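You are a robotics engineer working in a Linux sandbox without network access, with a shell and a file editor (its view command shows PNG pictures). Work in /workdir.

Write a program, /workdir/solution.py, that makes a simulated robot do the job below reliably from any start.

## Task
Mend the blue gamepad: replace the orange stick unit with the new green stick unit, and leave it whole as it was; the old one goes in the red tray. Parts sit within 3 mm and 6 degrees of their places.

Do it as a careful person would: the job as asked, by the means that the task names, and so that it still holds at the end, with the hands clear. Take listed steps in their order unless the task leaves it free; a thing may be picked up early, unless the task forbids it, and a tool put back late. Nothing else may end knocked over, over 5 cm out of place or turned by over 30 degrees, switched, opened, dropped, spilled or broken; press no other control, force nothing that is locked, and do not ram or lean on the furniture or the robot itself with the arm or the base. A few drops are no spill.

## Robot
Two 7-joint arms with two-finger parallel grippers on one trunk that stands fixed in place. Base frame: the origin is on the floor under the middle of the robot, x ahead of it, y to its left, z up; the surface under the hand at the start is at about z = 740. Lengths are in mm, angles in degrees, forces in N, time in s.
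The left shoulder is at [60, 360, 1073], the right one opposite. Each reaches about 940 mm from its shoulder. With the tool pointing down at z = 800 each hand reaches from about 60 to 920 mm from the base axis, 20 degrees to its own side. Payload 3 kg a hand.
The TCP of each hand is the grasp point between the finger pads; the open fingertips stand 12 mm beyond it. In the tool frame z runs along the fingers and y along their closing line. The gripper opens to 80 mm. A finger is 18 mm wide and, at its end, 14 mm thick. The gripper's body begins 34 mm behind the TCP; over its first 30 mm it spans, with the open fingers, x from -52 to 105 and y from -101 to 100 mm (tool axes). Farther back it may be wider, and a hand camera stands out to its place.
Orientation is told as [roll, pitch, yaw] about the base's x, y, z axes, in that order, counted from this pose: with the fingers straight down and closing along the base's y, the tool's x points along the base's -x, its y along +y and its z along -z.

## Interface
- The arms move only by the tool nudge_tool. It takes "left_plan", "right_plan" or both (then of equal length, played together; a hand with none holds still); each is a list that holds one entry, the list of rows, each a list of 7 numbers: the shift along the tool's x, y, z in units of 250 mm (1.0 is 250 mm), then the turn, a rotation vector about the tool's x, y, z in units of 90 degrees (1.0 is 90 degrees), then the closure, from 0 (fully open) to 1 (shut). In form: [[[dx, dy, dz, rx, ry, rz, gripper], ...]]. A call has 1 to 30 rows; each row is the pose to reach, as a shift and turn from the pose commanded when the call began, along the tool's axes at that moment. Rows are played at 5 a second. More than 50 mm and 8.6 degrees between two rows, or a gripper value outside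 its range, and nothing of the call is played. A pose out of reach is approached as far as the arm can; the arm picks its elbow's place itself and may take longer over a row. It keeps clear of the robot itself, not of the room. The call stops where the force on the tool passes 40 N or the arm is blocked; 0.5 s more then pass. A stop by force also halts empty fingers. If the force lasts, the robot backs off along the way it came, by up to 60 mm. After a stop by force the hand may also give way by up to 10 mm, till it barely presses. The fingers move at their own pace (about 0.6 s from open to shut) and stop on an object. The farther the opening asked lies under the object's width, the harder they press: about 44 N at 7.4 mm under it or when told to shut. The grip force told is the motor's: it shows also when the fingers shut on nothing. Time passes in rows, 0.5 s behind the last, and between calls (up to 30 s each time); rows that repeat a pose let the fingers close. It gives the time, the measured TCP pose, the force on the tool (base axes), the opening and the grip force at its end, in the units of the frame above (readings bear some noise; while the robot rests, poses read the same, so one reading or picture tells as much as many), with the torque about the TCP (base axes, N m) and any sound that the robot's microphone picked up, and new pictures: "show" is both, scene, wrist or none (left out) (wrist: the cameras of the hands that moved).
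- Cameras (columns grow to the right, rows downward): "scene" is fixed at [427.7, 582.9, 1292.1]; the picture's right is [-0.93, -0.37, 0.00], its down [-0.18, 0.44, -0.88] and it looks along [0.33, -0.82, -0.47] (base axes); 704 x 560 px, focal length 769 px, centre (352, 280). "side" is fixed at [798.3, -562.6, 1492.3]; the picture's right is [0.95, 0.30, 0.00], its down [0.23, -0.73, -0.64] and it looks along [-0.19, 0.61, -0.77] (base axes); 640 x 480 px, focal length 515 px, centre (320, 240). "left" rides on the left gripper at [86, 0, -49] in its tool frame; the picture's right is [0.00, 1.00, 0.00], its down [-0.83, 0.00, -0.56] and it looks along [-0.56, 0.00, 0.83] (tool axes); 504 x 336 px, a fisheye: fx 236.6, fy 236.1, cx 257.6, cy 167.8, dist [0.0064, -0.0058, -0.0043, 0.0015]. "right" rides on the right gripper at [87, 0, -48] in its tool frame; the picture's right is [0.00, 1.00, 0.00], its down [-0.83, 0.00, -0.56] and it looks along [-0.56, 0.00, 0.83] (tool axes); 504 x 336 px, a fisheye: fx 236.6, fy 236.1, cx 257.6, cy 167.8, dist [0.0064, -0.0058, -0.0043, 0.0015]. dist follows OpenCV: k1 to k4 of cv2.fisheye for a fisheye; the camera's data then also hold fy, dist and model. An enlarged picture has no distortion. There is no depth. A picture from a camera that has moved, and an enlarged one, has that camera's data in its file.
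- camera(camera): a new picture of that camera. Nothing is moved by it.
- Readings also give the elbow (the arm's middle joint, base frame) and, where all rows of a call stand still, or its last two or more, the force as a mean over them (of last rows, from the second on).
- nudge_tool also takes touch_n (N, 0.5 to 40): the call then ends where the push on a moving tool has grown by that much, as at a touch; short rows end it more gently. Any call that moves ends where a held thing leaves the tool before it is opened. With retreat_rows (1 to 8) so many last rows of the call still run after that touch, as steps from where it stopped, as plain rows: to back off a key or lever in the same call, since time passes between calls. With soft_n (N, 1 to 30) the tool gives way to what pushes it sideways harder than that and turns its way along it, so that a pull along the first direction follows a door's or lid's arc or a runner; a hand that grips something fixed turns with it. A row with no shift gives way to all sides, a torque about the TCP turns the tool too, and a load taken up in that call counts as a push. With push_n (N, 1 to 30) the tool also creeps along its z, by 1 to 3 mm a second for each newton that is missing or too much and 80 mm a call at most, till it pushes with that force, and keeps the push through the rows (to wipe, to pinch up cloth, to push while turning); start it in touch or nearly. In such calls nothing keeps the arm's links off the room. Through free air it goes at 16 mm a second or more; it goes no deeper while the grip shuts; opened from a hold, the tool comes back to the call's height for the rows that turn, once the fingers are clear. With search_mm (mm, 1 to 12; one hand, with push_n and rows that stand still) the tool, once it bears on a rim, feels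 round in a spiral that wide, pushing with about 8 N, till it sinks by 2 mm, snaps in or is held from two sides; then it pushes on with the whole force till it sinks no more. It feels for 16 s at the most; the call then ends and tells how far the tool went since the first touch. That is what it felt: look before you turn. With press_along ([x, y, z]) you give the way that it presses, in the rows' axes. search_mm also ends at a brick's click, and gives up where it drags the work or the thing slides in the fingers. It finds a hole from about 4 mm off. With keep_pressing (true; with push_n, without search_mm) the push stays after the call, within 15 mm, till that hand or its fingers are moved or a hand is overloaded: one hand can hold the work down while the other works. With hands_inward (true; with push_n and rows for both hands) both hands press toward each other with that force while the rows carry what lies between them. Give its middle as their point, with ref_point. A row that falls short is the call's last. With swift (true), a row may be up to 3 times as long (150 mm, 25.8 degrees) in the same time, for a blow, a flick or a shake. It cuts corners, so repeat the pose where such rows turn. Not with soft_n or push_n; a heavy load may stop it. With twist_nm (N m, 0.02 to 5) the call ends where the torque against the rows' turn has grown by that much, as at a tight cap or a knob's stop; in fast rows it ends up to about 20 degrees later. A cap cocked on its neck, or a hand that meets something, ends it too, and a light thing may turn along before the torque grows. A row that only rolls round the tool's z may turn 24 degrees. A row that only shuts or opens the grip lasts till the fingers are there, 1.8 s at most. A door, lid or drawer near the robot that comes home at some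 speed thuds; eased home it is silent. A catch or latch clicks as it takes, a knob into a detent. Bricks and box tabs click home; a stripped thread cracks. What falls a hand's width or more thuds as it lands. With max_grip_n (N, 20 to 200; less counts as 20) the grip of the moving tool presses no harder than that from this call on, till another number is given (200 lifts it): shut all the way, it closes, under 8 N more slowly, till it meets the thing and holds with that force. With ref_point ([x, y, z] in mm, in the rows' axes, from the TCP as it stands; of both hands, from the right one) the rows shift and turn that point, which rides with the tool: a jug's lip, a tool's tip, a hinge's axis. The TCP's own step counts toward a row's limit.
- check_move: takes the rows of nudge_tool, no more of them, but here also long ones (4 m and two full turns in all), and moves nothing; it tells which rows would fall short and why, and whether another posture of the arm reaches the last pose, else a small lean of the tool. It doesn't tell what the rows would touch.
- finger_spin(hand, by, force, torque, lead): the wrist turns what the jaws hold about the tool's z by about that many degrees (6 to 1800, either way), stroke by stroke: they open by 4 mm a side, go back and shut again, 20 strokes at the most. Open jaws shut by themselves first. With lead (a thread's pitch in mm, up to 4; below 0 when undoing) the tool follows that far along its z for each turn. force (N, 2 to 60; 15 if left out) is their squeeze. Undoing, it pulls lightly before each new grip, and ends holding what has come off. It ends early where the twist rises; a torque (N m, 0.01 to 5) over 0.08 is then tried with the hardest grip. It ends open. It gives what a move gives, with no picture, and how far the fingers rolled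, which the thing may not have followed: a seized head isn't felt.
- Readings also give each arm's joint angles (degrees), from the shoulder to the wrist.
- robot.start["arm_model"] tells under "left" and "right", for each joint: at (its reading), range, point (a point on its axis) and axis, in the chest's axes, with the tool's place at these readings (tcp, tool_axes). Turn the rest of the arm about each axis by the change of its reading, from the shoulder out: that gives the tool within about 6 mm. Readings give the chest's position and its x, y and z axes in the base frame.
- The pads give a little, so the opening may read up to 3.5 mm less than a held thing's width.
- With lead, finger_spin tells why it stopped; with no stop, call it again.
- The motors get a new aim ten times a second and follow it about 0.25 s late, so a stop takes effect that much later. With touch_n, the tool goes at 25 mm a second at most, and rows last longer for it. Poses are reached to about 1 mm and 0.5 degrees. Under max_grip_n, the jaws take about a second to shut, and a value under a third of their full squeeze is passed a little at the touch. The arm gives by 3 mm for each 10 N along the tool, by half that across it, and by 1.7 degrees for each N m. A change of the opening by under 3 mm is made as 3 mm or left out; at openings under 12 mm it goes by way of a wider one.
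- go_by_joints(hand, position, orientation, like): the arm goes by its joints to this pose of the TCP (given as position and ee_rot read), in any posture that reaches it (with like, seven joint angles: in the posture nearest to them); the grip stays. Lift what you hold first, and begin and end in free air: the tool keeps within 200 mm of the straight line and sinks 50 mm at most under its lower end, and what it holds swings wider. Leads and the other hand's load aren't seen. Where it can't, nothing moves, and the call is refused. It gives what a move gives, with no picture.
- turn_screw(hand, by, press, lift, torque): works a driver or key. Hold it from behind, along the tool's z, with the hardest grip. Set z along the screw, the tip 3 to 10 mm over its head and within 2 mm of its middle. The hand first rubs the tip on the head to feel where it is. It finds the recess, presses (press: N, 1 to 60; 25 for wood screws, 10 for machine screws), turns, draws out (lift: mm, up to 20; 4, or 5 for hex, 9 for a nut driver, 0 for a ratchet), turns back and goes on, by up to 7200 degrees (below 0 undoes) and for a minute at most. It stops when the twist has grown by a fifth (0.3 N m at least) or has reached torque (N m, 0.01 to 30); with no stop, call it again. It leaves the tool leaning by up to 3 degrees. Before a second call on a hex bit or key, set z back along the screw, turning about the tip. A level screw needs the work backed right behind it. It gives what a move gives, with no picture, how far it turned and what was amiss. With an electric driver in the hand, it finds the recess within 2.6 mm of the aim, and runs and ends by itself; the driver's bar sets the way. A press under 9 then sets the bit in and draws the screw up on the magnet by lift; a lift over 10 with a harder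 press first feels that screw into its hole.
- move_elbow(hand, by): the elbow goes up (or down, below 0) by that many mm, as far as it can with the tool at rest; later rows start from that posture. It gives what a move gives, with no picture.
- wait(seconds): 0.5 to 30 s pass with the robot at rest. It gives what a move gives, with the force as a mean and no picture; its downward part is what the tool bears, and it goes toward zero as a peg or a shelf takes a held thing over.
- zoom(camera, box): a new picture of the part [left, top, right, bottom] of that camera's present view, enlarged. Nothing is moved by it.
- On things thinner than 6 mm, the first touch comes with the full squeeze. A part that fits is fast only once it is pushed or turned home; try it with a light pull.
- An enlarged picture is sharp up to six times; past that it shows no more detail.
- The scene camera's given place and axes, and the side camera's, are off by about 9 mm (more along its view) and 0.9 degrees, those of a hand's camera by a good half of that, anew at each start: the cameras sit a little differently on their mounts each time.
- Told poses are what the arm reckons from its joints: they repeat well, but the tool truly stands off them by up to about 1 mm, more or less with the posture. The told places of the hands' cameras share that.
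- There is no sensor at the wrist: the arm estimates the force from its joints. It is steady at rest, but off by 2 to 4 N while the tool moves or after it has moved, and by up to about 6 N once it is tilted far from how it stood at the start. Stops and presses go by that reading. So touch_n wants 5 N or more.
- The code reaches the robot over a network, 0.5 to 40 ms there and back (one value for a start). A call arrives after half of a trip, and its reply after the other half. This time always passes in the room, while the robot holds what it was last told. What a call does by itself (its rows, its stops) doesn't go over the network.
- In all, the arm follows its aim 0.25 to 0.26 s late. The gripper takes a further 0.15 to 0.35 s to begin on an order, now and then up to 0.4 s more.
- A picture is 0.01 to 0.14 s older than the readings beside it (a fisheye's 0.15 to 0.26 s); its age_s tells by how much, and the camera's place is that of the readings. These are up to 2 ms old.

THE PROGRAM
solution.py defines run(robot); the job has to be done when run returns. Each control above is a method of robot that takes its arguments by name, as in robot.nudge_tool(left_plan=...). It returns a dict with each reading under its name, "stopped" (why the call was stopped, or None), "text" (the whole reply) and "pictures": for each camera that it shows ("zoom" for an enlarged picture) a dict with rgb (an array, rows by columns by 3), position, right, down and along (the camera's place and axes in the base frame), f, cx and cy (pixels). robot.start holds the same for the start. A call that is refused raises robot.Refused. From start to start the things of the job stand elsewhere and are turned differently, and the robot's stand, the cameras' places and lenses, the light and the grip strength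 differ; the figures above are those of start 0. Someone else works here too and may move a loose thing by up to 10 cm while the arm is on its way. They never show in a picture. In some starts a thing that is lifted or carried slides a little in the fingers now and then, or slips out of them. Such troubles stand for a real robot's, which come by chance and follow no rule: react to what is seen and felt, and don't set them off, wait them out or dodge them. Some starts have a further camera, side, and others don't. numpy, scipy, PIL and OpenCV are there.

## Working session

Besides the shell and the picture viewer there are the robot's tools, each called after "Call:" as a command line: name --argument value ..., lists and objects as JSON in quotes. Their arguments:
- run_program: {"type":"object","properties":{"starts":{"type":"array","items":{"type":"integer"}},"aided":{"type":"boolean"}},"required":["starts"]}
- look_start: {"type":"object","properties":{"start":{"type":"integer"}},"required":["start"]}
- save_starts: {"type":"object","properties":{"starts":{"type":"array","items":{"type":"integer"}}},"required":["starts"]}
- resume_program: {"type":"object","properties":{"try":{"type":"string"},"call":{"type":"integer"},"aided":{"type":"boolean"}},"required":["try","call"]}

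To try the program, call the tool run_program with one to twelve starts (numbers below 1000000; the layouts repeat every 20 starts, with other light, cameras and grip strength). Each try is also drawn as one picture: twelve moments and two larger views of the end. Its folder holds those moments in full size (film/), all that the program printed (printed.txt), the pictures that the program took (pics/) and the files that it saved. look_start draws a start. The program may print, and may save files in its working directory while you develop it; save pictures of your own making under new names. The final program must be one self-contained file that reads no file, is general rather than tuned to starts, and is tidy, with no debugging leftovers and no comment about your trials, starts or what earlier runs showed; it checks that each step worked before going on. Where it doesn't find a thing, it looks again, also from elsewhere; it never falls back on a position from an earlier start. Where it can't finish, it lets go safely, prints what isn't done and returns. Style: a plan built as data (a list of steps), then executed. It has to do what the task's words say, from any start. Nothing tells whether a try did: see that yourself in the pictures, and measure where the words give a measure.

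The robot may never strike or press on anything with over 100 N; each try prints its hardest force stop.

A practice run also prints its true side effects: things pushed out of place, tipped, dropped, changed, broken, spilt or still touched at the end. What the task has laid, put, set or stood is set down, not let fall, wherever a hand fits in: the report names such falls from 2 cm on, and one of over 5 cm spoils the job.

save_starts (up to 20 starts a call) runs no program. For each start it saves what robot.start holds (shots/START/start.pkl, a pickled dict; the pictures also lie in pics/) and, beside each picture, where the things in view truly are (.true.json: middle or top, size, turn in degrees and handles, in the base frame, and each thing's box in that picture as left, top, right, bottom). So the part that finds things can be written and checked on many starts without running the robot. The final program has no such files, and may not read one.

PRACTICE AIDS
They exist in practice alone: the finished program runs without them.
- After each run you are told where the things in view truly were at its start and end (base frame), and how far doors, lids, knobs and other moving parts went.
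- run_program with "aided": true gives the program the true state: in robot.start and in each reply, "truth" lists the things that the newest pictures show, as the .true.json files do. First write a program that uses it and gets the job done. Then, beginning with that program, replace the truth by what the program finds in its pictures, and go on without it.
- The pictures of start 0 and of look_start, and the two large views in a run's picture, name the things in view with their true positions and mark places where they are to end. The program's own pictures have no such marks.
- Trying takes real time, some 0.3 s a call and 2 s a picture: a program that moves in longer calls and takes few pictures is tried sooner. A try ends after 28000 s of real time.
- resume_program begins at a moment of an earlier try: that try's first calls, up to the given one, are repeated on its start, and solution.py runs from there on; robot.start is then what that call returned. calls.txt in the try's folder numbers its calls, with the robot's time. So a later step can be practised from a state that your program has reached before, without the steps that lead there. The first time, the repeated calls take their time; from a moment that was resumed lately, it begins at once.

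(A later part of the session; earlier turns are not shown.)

Call:
run_program --starts '[72,73,74,75,76,77,78,79,80,81,82,83]' --aided false

```text
start 72: the program ran to its end; ended at 437 s after 379 calls; force stops 0; side effects: none; picture: runs/043_start72/film.png
truly, at the start (base frame, mm): green stick unit middle [722.0, -137.0, 761.0], turned -173.0 degrees; black thumb grip middle [626.0, -82.0, 787.0], turned -90.0 degrees; black thumb grip middle [626.0, -117.0, 787.0], turned -90.0 degrees; stick cover middle [629.0, -100.0, 771.0], turned -90.0 degrees; mend tray top [710.0, -295.0, 750.0], turned -90.0 degrees; red tray middle [710.0, -295.0, 757.0], turned -90.0 degrees; blue jack plug middle [738.0, -526.0, 746.0], turned -90.0 degrees; blue gamepad middle [622.0, -100.0, 760.0], turned -90.0 degrees; blue patch lead middle [604.0, -628.0, 742.0]; yellow jack plug middle [766.0, -544.0, 746.0], turned -90.0 degrees; brown work board middle [650.0, -100.0, 762.0], turned -90.0 degrees; yellow patch lead middle [629.0, -628.0, 742.0]; white patch lead middle [654.0, -628.0, 742.0]; red patch lead middle [681.0, -628.0, 742.0]; green patch lead middle [708.0, -628.0, 742.0]; white jack plug middle [795.0, -562.0, 746.0], turned -90.0 degrees
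truly, at the end (base frame, mm): green stick unit middle [626.0, -83.0, 772.0], turned 90.0 degrees; black thumb grip middle [626.0, -83.0, 787.0], turned -90.0 degrees; black thumb grip middle [626.0, -118.0, 787.0], turned -49.0 degrees; stick cover middle [629.0, -101.0, 771.0], turned -90.0 degrees; orange stick unit middle [708.0, -292.0, 765.0], turned -90.0 degrees; mend tray top [710.0, -295.0, 750.0], turned -90.0 degrees; yellow cloth middle [599.0, 452.0, 763.0], its own corners [[597.0, 458.0, 741.0], [569.0, 357.0, 741.0], [582.0, 427.0, 800.0], [620.0, 570.0, 741.0]], 22% lying open; blue patch lead middle [604.0, -628.0, 742.0]; yellow patch lead middle [629.0, -628.0, 742.0]; red tray middle [710.0, -295.0, 757.0], turned -90.0 degrees; white patch lead middle [654.0, -628.0, 742.0]; blue jack plug middle [738.0, -526.0, 746.0], turned -90.0 degrees; red patch lead middle [681.0, -628.0, 742.0]; green patch lead middle [708.0, -628.0, 742.0]; yellow jack plug middle [766.0, -544.0, 746.0], turned -90.0 degrees; white jack plug middle [795.0, -562.0, 746.0], turned -90.0 degrees
The gamepad is mended.

start 73: the program ran to its end; ended at 368 s after 328 calls; force stops 0; side effects: none; picture: runs/043_start73/film.png
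truly, at the start (base frame, mm): green stick unit middle [706.0, 32.0, 761.0], turned 74.0 degrees; black thumb grip middle [626.0, -32.0, 787.0], turned -90.0 degrees; black thumb grip middle [626.0, -67.0, 787.0], turned -90.0 degrees; stick cover middle [629.0, -50.0, 771.0], turned -90.0 degrees; mend tray top [710.0, -245.0, 750.0], turned -90.0 degrees; red tray middle [710.0, -245.0, 757.0], turned -90.0 degrees; blue jack plug middle [738.0, -476.0, 746.0], turned -90.0 degrees; blue gamepad middle [622.0, -50.0, 760.0], turned -90.0 degrees; brown work board middle [650.0, -50.0, 762.0], turned -90.0 degrees; blue gamepad leaflet middle [896.0, -31.0, 873.0], turned -90.0 degrees; yellow jack plug middle [766.0, -494.0, 746.0], turned -90.0 degrees; white jack plug middle [794.0, -512.0, 746.0], turned -90.0 degrees; yellow patch lead middle [628.0, -578.0, 742.0]; blue patch lead middle [603.0, -578.0, 742.0]; white patch lead middle [654.0, -578.0, 742.0]; yellow cloth middle [599.0, 501.0, 763.0], its own corners [[598.0, 508.0, 741.0], [569.0, 407.0, 741.0], [582.0, 477.0, 800.0], [620.0, 619.0, 741.0]], 22% lying open
truly, at the end (base frame, mm): green stick unit middle [625.0, -33.0, 772.0], turned 90.0 degrees; black thumb grip middle [625.0, -34.0, 787.0], turned -91.0 degrees; black thumb grip middle [626.0, -69.0, 787.0], turned -89.0 degrees; stick cover middle [629.0, -51.0, 771.0], turned -90.0 degrees; orange stick unit middle [708.0, -242.0, 765.0], turned -90.0 degrees; mend tray top [710.0, -245.0, 750.0], turned -90.0 degrees; yellow cloth middle [599.0, 501.0, 763.0], its own corners [[598.0, 508.0, 741.0], [569.0, 407.0, 741.0], [582.0, 477.0, 800.0], [620.0, 619.0, 741.0]], 22% lying open; blue patch lead middle [603.0, -578.0, 742.0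]; yellow patch lead middle [628.0, -578.0, 742.0]; white patch lead middle [654.0, -578.0, 742.0]; red patch lead middle [681.0, -578.0, 742.0]; blue jack plug middle [738.0, -476.0, 746.0], turned -90.0 degrees; green patch lead middle [708.0, -578.0, 742.0]; red tray middle [710.0, -245.0, 757.0], turned -90.0 degrees; yellow jack plug middle [766.0, -494.0, 746.0], turned -90.0 degrees; white jack plug middle [794.0, -512.0, 746.0], turned -90.0 degrees
The gamepad is mended.

start 74: the program ran to its end; ended at 389 s after 342 calls; force stops 0; side effects: none; picture: runs/043_start74/film.png
truly, at the start (base frame, mm): green stick unit middle [738.0, 61.0, 761.0], turned 27.0 degrees; black thumb grip middle [626.0, 68.0, 787.0], turned -90.0 degrees; black thumb grip middle [626.0, 33.0, 787.0], turned -90.0 degrees; stick cover middle [629.0, 50.0, 771.0], turned -90.0 degrees; mend tray top [710.0, -145.0, 750.0], turned -90.0 degrees; red tray middle [710.0, -145.0, 757.0], turned -90.0 degrees; blue gamepad middle [622.0, 50.0, 760.0], turned -90.0 degrees; blue jack plug middle [738.0, -376.0, 746.0], turned -90.0 degrees; blue gamepad leaflet middle [901.0, -7.0, 873.0], turned -90.0 degrees; brown work board middle [650.0, 50.0, 762.0], turned -90.0 degrees; yellow jack plug middle [766.0, -394.0, 746.0], turned -90.0 degrees; yellow cloth middle [599.0, 601.0, 763.0], its own corners [[598.0, 608.0, 741.0], [569.0, 507.0, 741.0], [582.0, 577.0, 800.0], [620.0, 719.0, 741.0]], 22% lying open; white jack plug middle [794.0, -412.0, 746.0], turned -90.0 degrees
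truly, at the end (base frame, mm): green stick unit middle [626.0, 67.0, 772.0], turned 90.0 degrees; black thumb grip middle [626.0, 67.0, 787.0], turned -89.0 degrees; black thumb grip middle [626.0, 32.0, 787.0], turned -90.0 degrees; stick cover middle [629.0, 49.0, 771.0], turned -90.0 degrees; orange stick unit middle [707.0, -144.0, 765.0], turned -90.0 degrees; mend tray top [710.0, -145.0, 750.0], turned -90.0 degrees; blue patch lead middle [603.0, -478.0, 742.0]; yellow patch lead middle [628.0, -478.0, 742.0]; white patch lead middle [654.0, -478.0, 742.0]; yellow cloth middle [599.0, 601.0, 763.0], its own corners [[598.0, 608.0, 741.0], [569.0, 507.0, 741.0], [582.0, 577.0, 800.0], [620.0, 719.0, 741.0]], 22% lying open; red patch lead middle [681.0, -478.0, 742.0]; green patch lead middle [708.0, -478.0, 742.0]; blue jack plug middle [738.0, -376.0, 746.0], turned -90.0 degrees; yellow jack plug middle [766.0, -394.0, 746.0], turned -90.0 degrees; blue jack plug middle [738.0, -580.0, 746.0], turned -90.0 degrees; white jack plug middle [794.0, -412.0, 746.0], turned -90.0 degrees
The gamepad is mended.

start 75: the program ran to its end; ended at 400 s after 346 calls; force stops 0; side effects: none; picture: runs/043_start75/film.png
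truly, at the start (base frame, mm): green stick unit middle [793.0, 98.0, 758.0], turned -50.0 degrees; black thumb grip middle [626.0, 18.0, 787.0], turned -90.0 degrees; black thumb grip middle [626.0, -17.0, 787.0], turned -90.0 degrees; stick cover middle [629.0, 0.0, 771.0], turned -90.0 degrees; mend tray top [710.0, -195.0, 750.0], turned -90.0 degrees; blue gamepad middle [622.0, 0.0, 760.0], turned -90.0 degrees; red tray middle [710.0, -195.0, 757.0], turned -90.0 degrees; brown work board middle [650.0, 0.0, 762.0], turned -90.0 degrees; blue gamepad leaflet middle [920.0, 63.0, 873.0], turned -89.0 degrees; blue jack plug middle [738.0, -426.0, 746.0], turned -90.0 degrees; yellow cloth middle [599.0, 551.0, 763.0], its own corners [[598.0, 558.0, 741.0], [569.0, 457.0, 741.0], [582.0, 527.0, 800.0], [620.0, 669.0, 741.0]], 22% lying open; blue patch lead middle [603.0, -528.0, 742.0]; yellow patch lead middle [628.0, -528.0, 742.0]; yellow jack plug middle [766.0, -444.0, 746.0], turned -90.0 degrees; white patch lead middle [654.0, -528.0, 742.0]; red patch lead middle [681.0, -528.0, 742.0]
truly, at the end (base frame, mm): green stick unit middle [625.0, 17.0, 772.0], turned -90.0 degrees; black thumb grip middle [625.0, 17.0, 787.0], turned -90.0 degrees; black thumb grip middle [625.0, -19.0, 787.0], turned -90.0 degrees; stick cover middle [628.0, -1.0, 771.0], turned -90.0 degrees; orange stick unit middle [707.0, -193.0, 765.0], turned -90.0 degrees; mend tray top [710.0, -195.0, 750.0], turned -90.0 degrees; yellow cloth middle [599.0, 551.0, 763.0], its own corners [[598.0, 558.0, 741.0], [569.0, 457.0, 741.0], [582.0, 527.0, 800.0], [620.0, 669.0, 741.0]], 22% lying open; blue patch lead middle [603.0, -528.0, 742.0]; yellow patch lead middle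 [628.0, -528.0, 742.0]; white patch lead middle [654.0, -528.0, 742.0]; red patch lead middle [681.0, -528.0, 742.0]; green patch lead middle [708.0, -528.0, 742.0]; blue jack plug middle [738.0, -426.0, 746.0], turned -90.0 degrees; yellow jack plug middle [766.0, -444.0, 746.0], turned -90.0 degrees; white jack plug middle [794.0, -462.0, 746.0], turned -90.0 degrees; red tray middle [710.0, -195.0, 757.0], turned -90.0 degrees
The gamepad is mended.

start 76: the program ran to its end; ended at 424 s after 368 calls; force stops 0; side effects: none; picture: runs/043_start76/film.png
truly, at the start (base frame, mm): green stick unit middle [687.0, 158.0, 761.0], turned -64.0 degrees; black thumb grip middle [626.0, -32.0, 787.0], turned -90.0 degrees; black thumb grip middle [626.0, -67.0, 787.0], turned -90.0 degrees; stick cover middle [629.0, -50.0, 771.0], turned -90.0 degrees; mend tray top [710.0, -245.0, 750.0], turned -90.0 degrees; red tray middle [710.0, -245.0, 757.0], turned -90.0 degrees; blue patch lead middle [604.0, -578.0, 742.0]; blue gamepad middle [622.0, -50.0, 760.0], turned -90.0 degrees; blue jack plug middle [738.0, -476.0, 746.0], turned -90.0 degrees; yellow patch lead middle [629.0, -578.0, 742.0]; white patch lead middle [654.0, -578.0, 742.0]; brown work board middle [650.0, -50.0, 762.0], turned -90.0 degrees; red patch lead middle [681.0, -578.0, 742.0]; yellow jack plug middle [766.0, -494.0, 746.0], turned -90.0 degrees; green patch lead middle [708.0, -578.0, 742.0]; yellow cloth middle [599.0, 502.0, 763.0], its own corners [[597.0, 508.0, 741.0], [569.0, 407.0, 741.0], [582.0, 477.0, 800.0], [620.0, 620.0, 741.0]], 22% lying open
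truly, at the end (base frame, mm): green stick unit middle [626.0, -34.0, 772.0], turned -90.0 degrees; black thumb grip middle [627.0, -34.0, 787.0], turned -88.0 degrees; black thumb grip middle [626.0, -68.0, 787.0], turned 161.0 degrees; stick cover middle [629.0, -51.0, 771.0], turned -90.0 degrees; orange stick unit middle [708.0, -242.0, 765.0], turned -90.0 degrees; mend tray top [710.0, -245.0, 750.0], turned -90.0 degrees; yellow cloth middle [599.0, 502.0, 763.0], its own corners [[597.0, 508.0, 741.0], [569.0, 407.0, 741.0], [582.0, 477.0, 800.0], [620.0, 620.0, 741.0]], 22% lying open; blue patch lead middle [604.0, -578.0, 742.0]; yellow patch lead middle [629.0, -578.0, 742.0]; white patch lead middle [654.0, -578.0, 742.0]; red patch lead middle [681.0, -578.0, 742.0]; blue jack plug middle [738.0, -476.0, 746.0], turned -90.0 degrees; green patch lead middle [708.0, -578.0, 742.0]; red tray middle [710.0, -245.0, 757.0], turned -90.0 degrees; yellow jack plug middle [766.0, -494.0, 746.0], turned -90.0 degrees; white jack plug middle [795.0, -512.0, 746.0], turned -90.0 degrees
The gamepad is mended.

start 77: the program ran to its end; ended at 416 s after 355 calls; force stops 0; side effects: none; picture: runs/043_start77/film.png
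truly, at the start (base frame, mm): green stick unit middle [654.0, 181.0, 761.0], turned 15.0 degrees; black thumb grip middle [626.0, 18.0, 787.0], turned -90.0 degrees; black thumb grip middle [626.0, -17.0, 787.0], turned -90.0 degrees; stick cover middle [629.0, 0.0, 771.0], turned -90.0 degrees; mend tray top [710.0, -195.0, 750.0], turned -90.0 degrees; red tray middle [710.0, -195.0, 757.0], turned -90.0 degrees; blue jack plug middle [738.0, -426.0, 746.0], turned -90.0 degrees; blue gamepad middle [622.0, 0.0, 760.0], turned -90.0 degrees; brown work board middle [650.0, 0.0, 762.0], turned -90.0 degrees; yellow jack plug middle [766.0, -444.0, 746.0], turned -90.0 degrees; white jack plug middle [794.0, -462.0, 746.0], turned -90.0 degrees; yellow patch lead middle [629.0, -528.0, 742.0]; blue patch lead middle [604.0, -528.0, 742.0]; white patch lead middle [654.0, -528.0, 742.0]; red patch lead middle [681.0, -528.0, 742.0]; green patch lead middle [708.0, -528.0, 742.0]
truly, at the end (base frame, mm): green stick unit middle [626.0, 17.0, 772.0], turned 90.0 degrees; black thumb grip middle [625.0, 17.0, 787.0], turned -81.0 degrees; black thumb grip middle [626.0, -18.0, 787.0], turned -90.0 degrees; stick cover middle [629.0, 0.0, 771.0], turned -90.0 degrees; orange stick unit middle [707.0, -193.0, 765.0], turned -90.0 degrees; mend tray top [710.0, -195.0, 750.0], turned -90.0 degrees; yellow cloth middle [599.0, 552.0, 763.0], its own corners [[597.0, 558.0, 741.0], [569.0, 457.0, 741.0], [581.0, 527.0, 800.0], [620.0, 670.0, 741.0]], 22% lying open; blue patch lead middle [604.0, -528.0, 742.0]; yellow patch lead middle [629.0, -528.0, 742.0]; white patch lead middle [654.0, -528.0, 742.0]; red patch lead middle [681.0, -528.0, 742.0]; green patch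 lead middle [708.0, -528.0, 742.0]; blue jack plug middle [738.0, -426.0, 746.0], turned -90.0 degrees; yellow jack plug middle [766.0, -444.0, 746.0], turned -90.0 degrees; white jack plug middle [794.0, -462.0, 746.0], turned -90.0 degrees; red tray middle [710.0, -195.0, 757.0], turned -90.0 degrees
The gamepad is mended.

start 78: the program ran to its end; ended at 392 s after 332 calls; force stops 0; side effects: none; picture: runs/043_start78/film.png
truly, at the start (base frame, mm): green stick unit middle [823.0, -67.0, 761.0], turned 78.0 degrees; black thumb grip middle [726.0, -32.0, 787.0], turned -90.0 degrees; black thumb grip middle [726.0, -67.0, 787.0], turned -90.0 degrees; stick cover middle [729.0, -50.0, 771.0], turned -90.0 degrees; mend tray top [810.0, -245.0, 750.0], turned -90.0 degrees; blue gamepad middle [722.0, -50.0, 760.0], turned -90.0 degrees; red tray middle [810.0, -245.0, 757.0], turned -90.0 degrees; brown work board middle [750.0, -50.0, 762.0], turned -90.0 degrees
truly, at the end (base frame, mm): green stick unit middle [726.0, -33.0, 772.0], turned 90.0 degrees; black thumb grip middle [726.0, -33.0, 787.0], turned -89.0 degrees; black thumb grip middle [727.0, -68.0, 787.0], turned -89.0 degrees; stick cover middle [729.0, -50.0, 771.0], turned -90.0 degrees; orange stick unit middle [806.0, -242.0, 765.0], turned -90.0 degrees; mend tray top [810.0, -245.0, 750.0], turned -90.0 degrees; yellow cloth middle [699.0, 501.0, 763.0], its own corners [[698.0, 508.0, 741.0], [669.0, 407.0, 741.0], [682.0, 477.0, 800.0], [720.0, 619.0, 741.0]], 22% lying open; blue patch lead middle [703.0, -578.0, 742.0]; yellow patch lead middle [728.0, -578.0, 742.0]; white patch lead middle [754.0, -578.0, 742.0]; red patch lead middle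 [781.0, -578.0, 742.0]; green patch lead middle [808.0, -578.0, 742.0]; blue jack plug middle [838.0, -476.0, 746.0], turned -90.0 degrees
The gamepad is mended.

start 79: the program ran to its end; ended at 383 s after 330 calls; force stops 0; side effects: none; picture: runs/043_start79/film.png
truly, at the start (base frame, mm): green stick unit middle [658.0, 155.0, 761.0], turned 120.0 degrees; black thumb grip middle [626.0, 18.0, 787.0], turned -90.0 degrees; black thumb grip middle [626.0, -17.0, 787.0], turned -90.0 degrees; stick cover middle [629.0, 0.0, 771.0], turned -90.0 degrees; mend tray top [710.0, -195.0, 750.0], turned -90.0 degrees; red tray middle [710.0, -195.0, 757.0], turned -90.0 degrees; blue jack plug middle [738.0, -426.0, 746.0], turned -90.0 degrees; blue patch lead middle [603.0, -528.0, 742.0]; yellow patch lead middle [628.0, -528.0, 742.0]; yellow jack plug middle [766.0, -444.0, 746.0], turned -90.0 degrees; white patch lead middle [654.0, -528.0, 742.0]; red patch lead middle [681.0, -528.0, 742.0]; green patch lead middle [708.0, -528.0, 742.0]; white jack plug middle [794.0, -462.0, 746.0], turned -90.0 degrees; red jack plug middle [823.0, -480.0, 746.0], turned -90.0 degrees; green jack plug middle [851.0, -498.0, 746.0], turned -90.0 degrees
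truly, at the end (base frame, mm): green stick unit middle [626.0, 18.0, 772.0], turned 90.0 degrees; black thumb grip middle [626.0, 17.0, 787.0], turned -83.0 degrees; black thumb grip middle [626.0, -17.0, 787.0], turned -90.0 degrees; stick cover middle [629.0, 0.0, 771.0], turned -90.0 degrees; orange stick unit middle [708.0, -195.0, 765.0], turned -87.0 degrees; mend tray top [710.0, -195.0, 750.0], turned -90.0 degrees; yellow cloth middle [599.0, 551.0, 763.0], its own corners [[598.0, 558.0, 741.0], [569.0, 457.0, 741.0], [582.0, 527.0, 800.0], [620.0, 669.0, 741.0]], 22% lying open; blue patch lead middle [603.0, -528.0, 742.0]; yellow patch lead middle [628.0, -528.0, 742.0]; white patch lead middle [654.0, -528.0, 742.0]; red patch lead middle [681.0, -528.0, 742.0]; green patch lead middle [708.0, -528.0, 742.0]; blue jack plug middle [738.0, -426.0, 746.0], turned -90.0 degrees; yellow jack plug middle [766.0, -444.0, 746.0], turned -90.0 degrees; white jack plug middle [794.0, -462.0, 746.0], turned -90.0 degrees; red tray middle [710.0, -195.0, 757.0], turned -90.0 degrees
The gamepad is mended.

start 80: the program ran to its end; ended at 401 s after 375 calls; force stops 0; side effects: none; picture: runs/043_start80/film.png
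truly, at the start (base frame, mm): green stick unit middle [787.0, 112.0, 763.0], turned 38.0 degrees; black thumb grip middle [676.0, -32.0, 787.0], turned -90.0 degrees; black thumb grip middle [676.0, -67.0, 787.0], turned -90.0 degrees; stick cover middle [679.0, -50.0, 771.0], turned -90.0 degrees; mend tray top [760.0, -245.0, 750.0], turned -90.0 degrees; red tray middle [760.0, -245.0, 757.0], turned -90.0 degrees; blue patch lead middle [654.0, -578.0, 742.0]; yellow patch lead middle [679.0, -578.0, 742.0]; blue jack plug middle [788.0, -476.0, 746.0], turned -90.0 degrees; blue gamepad middle [672.0, -50.0, 760.0], turned -90.0 degrees; white patch lead middle [704.0, -578.0, 742.0]; red patch lead middle [731.0, -578.0, 742.0]; yellow jack plug middle [816.0, -494.0, 746.0], turned -90.0 degrees; brown work board middle [700.0, -50.0, 762.0], turned -90.0 degrees; green patch lead middle [758.0, -578.0, 742.0]; yellow cloth middle [649.0, 502.0, 763.0], its own corners [[647.0, 508.0, 741.0], [619.0, 407.0, 741.0], [632.0, 477.0, 800.0], [670.0, 620.0, 741.0]], 22% lying open
truly, at the end (base frame, mm): green stick unit middle [675.0, -33.0, 772.0], turned 90.0 degrees; black thumb grip middle [675.0, -33.0, 787.0], turned -90.0 degrees; black thumb grip middle [675.0, -68.0, 787.0], turned -90.0 degrees; stick cover middle [679.0, -50.0, 771.0], turned -90.0 degrees; orange stick unit middle [756.0, -243.0, 765.0], turned -90.0 degrees; mend tray top [760.0, -245.0, 750.0], turned -90.0 degrees; yellow cloth middle [649.0, 502.0, 763.0], its own corners [[647.0, 508.0, 741.0], [619.0, 407.0, 741.0], [632.0, 477.0, 800.0], [670.0, 620.0, 741.0]], 22% lying open; blue patch lead middle [654.0, -578.0, 742.0]; yellow patch lead middle [679.0, -578.0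, 742.0]; white patch lead middle [704.0, -578.0, 742.0]; red patch lead middle [731.0, -578.0, 742.0]; blue jack plug middle [788.0, -476.0, 746.0], turned -90.0 degrees; green patch lead middle [758.0, -578.0, 742.0]; red tray middle [760.0, -245.0, 757.0], turned -90.0 degrees; yellow jack plug middle [816.0, -494.0, 746.0], turned -90.0 degrees
The gamepad is mended.

start 81: the program ran to its end; ended at 401 s after 442 calls; force stops 0; side effects: none; picture: runs/043_start81/film.png
truly, at the start (base frame, mm): green stick unit middle [772.0, 44.0, 761.0], turned -172.0 degrees; black thumb grip middle [626.0, -132.0, 787.0], turned -90.0 degrees; black thumb grip middle [626.0, -167.0, 787.0], turned -90.0 degrees; stick cover middle [629.0, -150.0, 771.0], turned -90.0 degrees; mend tray top [710.0, -345.0, 750.0], turned -90.0 degrees; blue gamepad middle [622.0, -150.0, 760.0], turned -90.0 degrees; brown work board middle [650.0, -150.0, 762.0], turned -90.0 degrees; red tray middle [710.0, -345.0, 757.0], turned -90.0 degrees; yellow cloth middle [599.0, 402.0, 763.0], its own corners [[597.0, 408.0, 741.0], [569.0, 307.0, 741.0], [582.0, 377.0, 800.0], [620.0, 520.0, 741.0]], 22% lying open
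truly, at the end (base frame, mm): green stick unit middle [626.0, -132.0, 772.0], turned -90.0 degrees; black thumb grip middle [626.0, -132.0, 787.0], turned -90.0 degrees; black thumb grip middle [626.0, -168.0, 787.0], turned -82.0 degrees; stick cover middle [629.0, -150.0, 771.0], turned -90.0 degrees; orange stick unit middle [709.0, -340.0, 765.0], turned -90.0 degrees; mend tray top [710.0, -345.0, 750.0], turned -90.0 degrees; yellow cloth middle [599.0, 402.0, 763.0], its own corners [[597.0, 408.0, 741.0], [569.0, 307.0, 741.0], [582.0, 377.0, 800.0], [620.0, 520.0, 741.0]], 22% lying open; red tray middle [710.0, -345.0, 757.0], turned -90.0 degrees; blue patch lead middle [604.0, -678.0, 742.0]; yellow patch lead middle [629.0, -678.0, 742.0]; blue jack plug middle [738.0, -576.0, 746.0], turned -90.0 degrees; white patch lead middle [654.0, -678.0, 742.0]; blue gamepad middle [621.0, -150.0, 760.0], turned -90.0 degrees; red patch lead middle [681.0, -678.0, 742.0]; yellow jack plug middle [766.0, -594.0, 746.0], turned -90.0 degrees; brown work board middle [650.0, -150.0, 762.0], turned -90.0 degrees
The gamepad is mended.

start 82: the program ran to its end; ended at 384 s after 332 calls; force stops 0; side effects: none; picture: runs/043_start82/film.png
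truly, at the start (base frame, mm): green stick unit middle [759.0, 45.0, 761.0], turned -22.0 degrees; black thumb grip middle [676.0, 118.0, 787.0], turned -90.0 degrees; black thumb grip middle [676.0, 83.0, 787.0], turned -90.0 degrees; stick cover middle [679.0, 100.0, 771.0], turned -90.0 degrees; mend tray top [760.0, -95.0, 750.0], turned -90.0 degrees; blue gamepad middle [672.0, 100.0, 760.0], turned -90.0 degrees; red tray middle [760.0, -95.0, 757.0], turned -90.0 degrees; blue patch lead middle [653.0, -428.0, 742.0]; yellow patch lead middle [678.0, -428.0, 742.0]; brown work board middle [700.0, 100.0, 762.0], turned -90.0 degrees; blue jack plug middle [788.0, -326.0, 746.0], turned -90.0 degrees; white patch lead middle [704.0, -428.0, 742.0]; red patch lead middle [731.0, -428.0, 742.0]
truly, at the end (base frame, mm): green stick unit middle [675.0, 118.0, 772.0], turned -90.0 degrees; black thumb grip middle [675.0, 118.0, 787.0], turned -84.0 degrees; black thumb grip middle [675.0, 83.0, 787.0], turned -81.0 degrees; stick cover middle [679.0, 100.0, 771.0], turned -90.0 degrees; orange stick unit middle [756.0, -95.0, 765.0], turned -90.0 degrees; mend tray top [760.0, -95.0, 750.0], turned -90.0 degrees; blue patch lead middle [653.0, -428.0, 742.0]; yellow patch lead middle [678.0, -428.0, 742.0]; white patch lead middle [704.0, -428.0, 742.0]; red patch lead middle [731.0, -428.0, 742.0]; yellow cloth middle [649.0, 651.0, 763.0], its own corners [[648.0, 658.0, 741.0], [619.0, 557.0, 741.0], [632.0, 627.0, 800.0], [670.0, 769.0, 741.0]], 22% lying open; green patch lead middle [758.0, -428.0, 742.0]; blue jack plug middle [788.0, -530.0, 746.0], turned -90.0 degrees; blue jack plug middle [788.0, -326.0, 746.0], turned -90.0 degrees; yellow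 jack plug middle [816.0, -512.0, 746.0], turned -90.0 degrees; yellow jack plug middle [816.0, -344.0, 746.0], turned -90.0 degrees
The gamepad is mended.

start 83: the program ran to its end; ended at 442 s after 405 calls; force stops 0; side effects: none; picture: runs/043_start83/film.png
truly, at the start (base frame, mm): green stick unit middle [804.0, 178.0, 763.0], turned 61.0 degrees; black thumb grip middle [676.0, 18.0, 787.0], turned -90.0 degrees; black thumb grip middle [676.0, -17.0, 787.0], turned -90.0 degrees; stick cover middle [679.0, 0.0, 771.0], turned -90.0 degrees; mend tray top [760.0, -195.0, 750.0], turned -90.0 degrees; blue gamepad middle [672.0, 0.0, 760.0], turned -90.0 degrees; red tray middle [760.0, -195.0, 757.0], turned -90.0 degrees; brown work board middle [700.0, 0.0, 762.0], turned -90.0 degrees
truly, at the end (base frame, mm): green stick unit middle [677.0, 18.0, 772.0], turned 90.0 degrees; black thumb grip middle [677.0, 18.0, 787.0], turned -89.0 degrees; black thumb grip middle [676.0, -18.0, 787.0], turned -69.0 degrees; stick cover middle [679.0, 0.0, 771.0], turned -90.0 degrees; orange stick unit middle [758.0, -192.0, 765.0], turned -90.0 degrees; mend tray top [760.0, -195.0, 750.0], turned -90.0 degrees; yellow cloth middle [649.0, 552.0, 763.0], its own corners [[647.0, 558.0, 741.0], [619.0, 457.0, 741.0], [631.0, 527.0, 800.0], [670.0, 670.0, 741.0]], 22% lying open; blue patch lead middle [654.0, -528.0, 742.0]; yellow patch lead middle [679.0, -528.0, 742.0]; white patch lead middle [704.0, -528.0, 742.0]; red patch lead middle [731.0, -528.0, 742.0]; green patch lead middle [758.0, -528.0, 742.0]; blue jack plug middle [788.0, -426.0, 746.0], turned -90.0 degrees; yellow jack plug middle [816.0, -444.0,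 746.0], turned -90.0 degrees; red tray middle [760.0, -195.0, 757.0], turned -90.0 degrees; white jack plug middle [844.0, -462.0, 746.0], turned -90.0 degrees
The gamepad is mended.
```

```bash
cd /workdir && ls && cat build.sh && wc -l src/*.py && grep '!!!!!' runs/043_*/log.txt | head -40
```

```text
build.sh
dev
old
pics
runs
shots
solution.py
src
start0
summ.py
#!/bin/bash
# usage: build.sh [test-file]   (no argument: the clean program; "dev": with logging)
cd /workdir
cat src/p*.py > solution.py
if [ -n "$1" ]; then cat dev/tail_hooks.py >> solution.py; cat dev/$1.py >> solution.py; fi
python3 -c "import ast;ast.parse(open('/workdir/solution.py').read())"
  125 src/p1_geometry.py
  249 src/p2_vision.py
   71 src/p3_shapes.py
  100 src/p4_finding.py
  121 src/p5_hand.py
   85 src/p5_parts.py
  699 src/p6_job.py
 1450 total
runs/043_start72/log.txt:!!!!! the right thumb grip is not seen in its place
runs/043_start77/log.txt:!!!!! the left thumb grip is no longer where it was
runs/043_start83/log.txt:!!!!! the fingers did not shut on the right thumb grip
```

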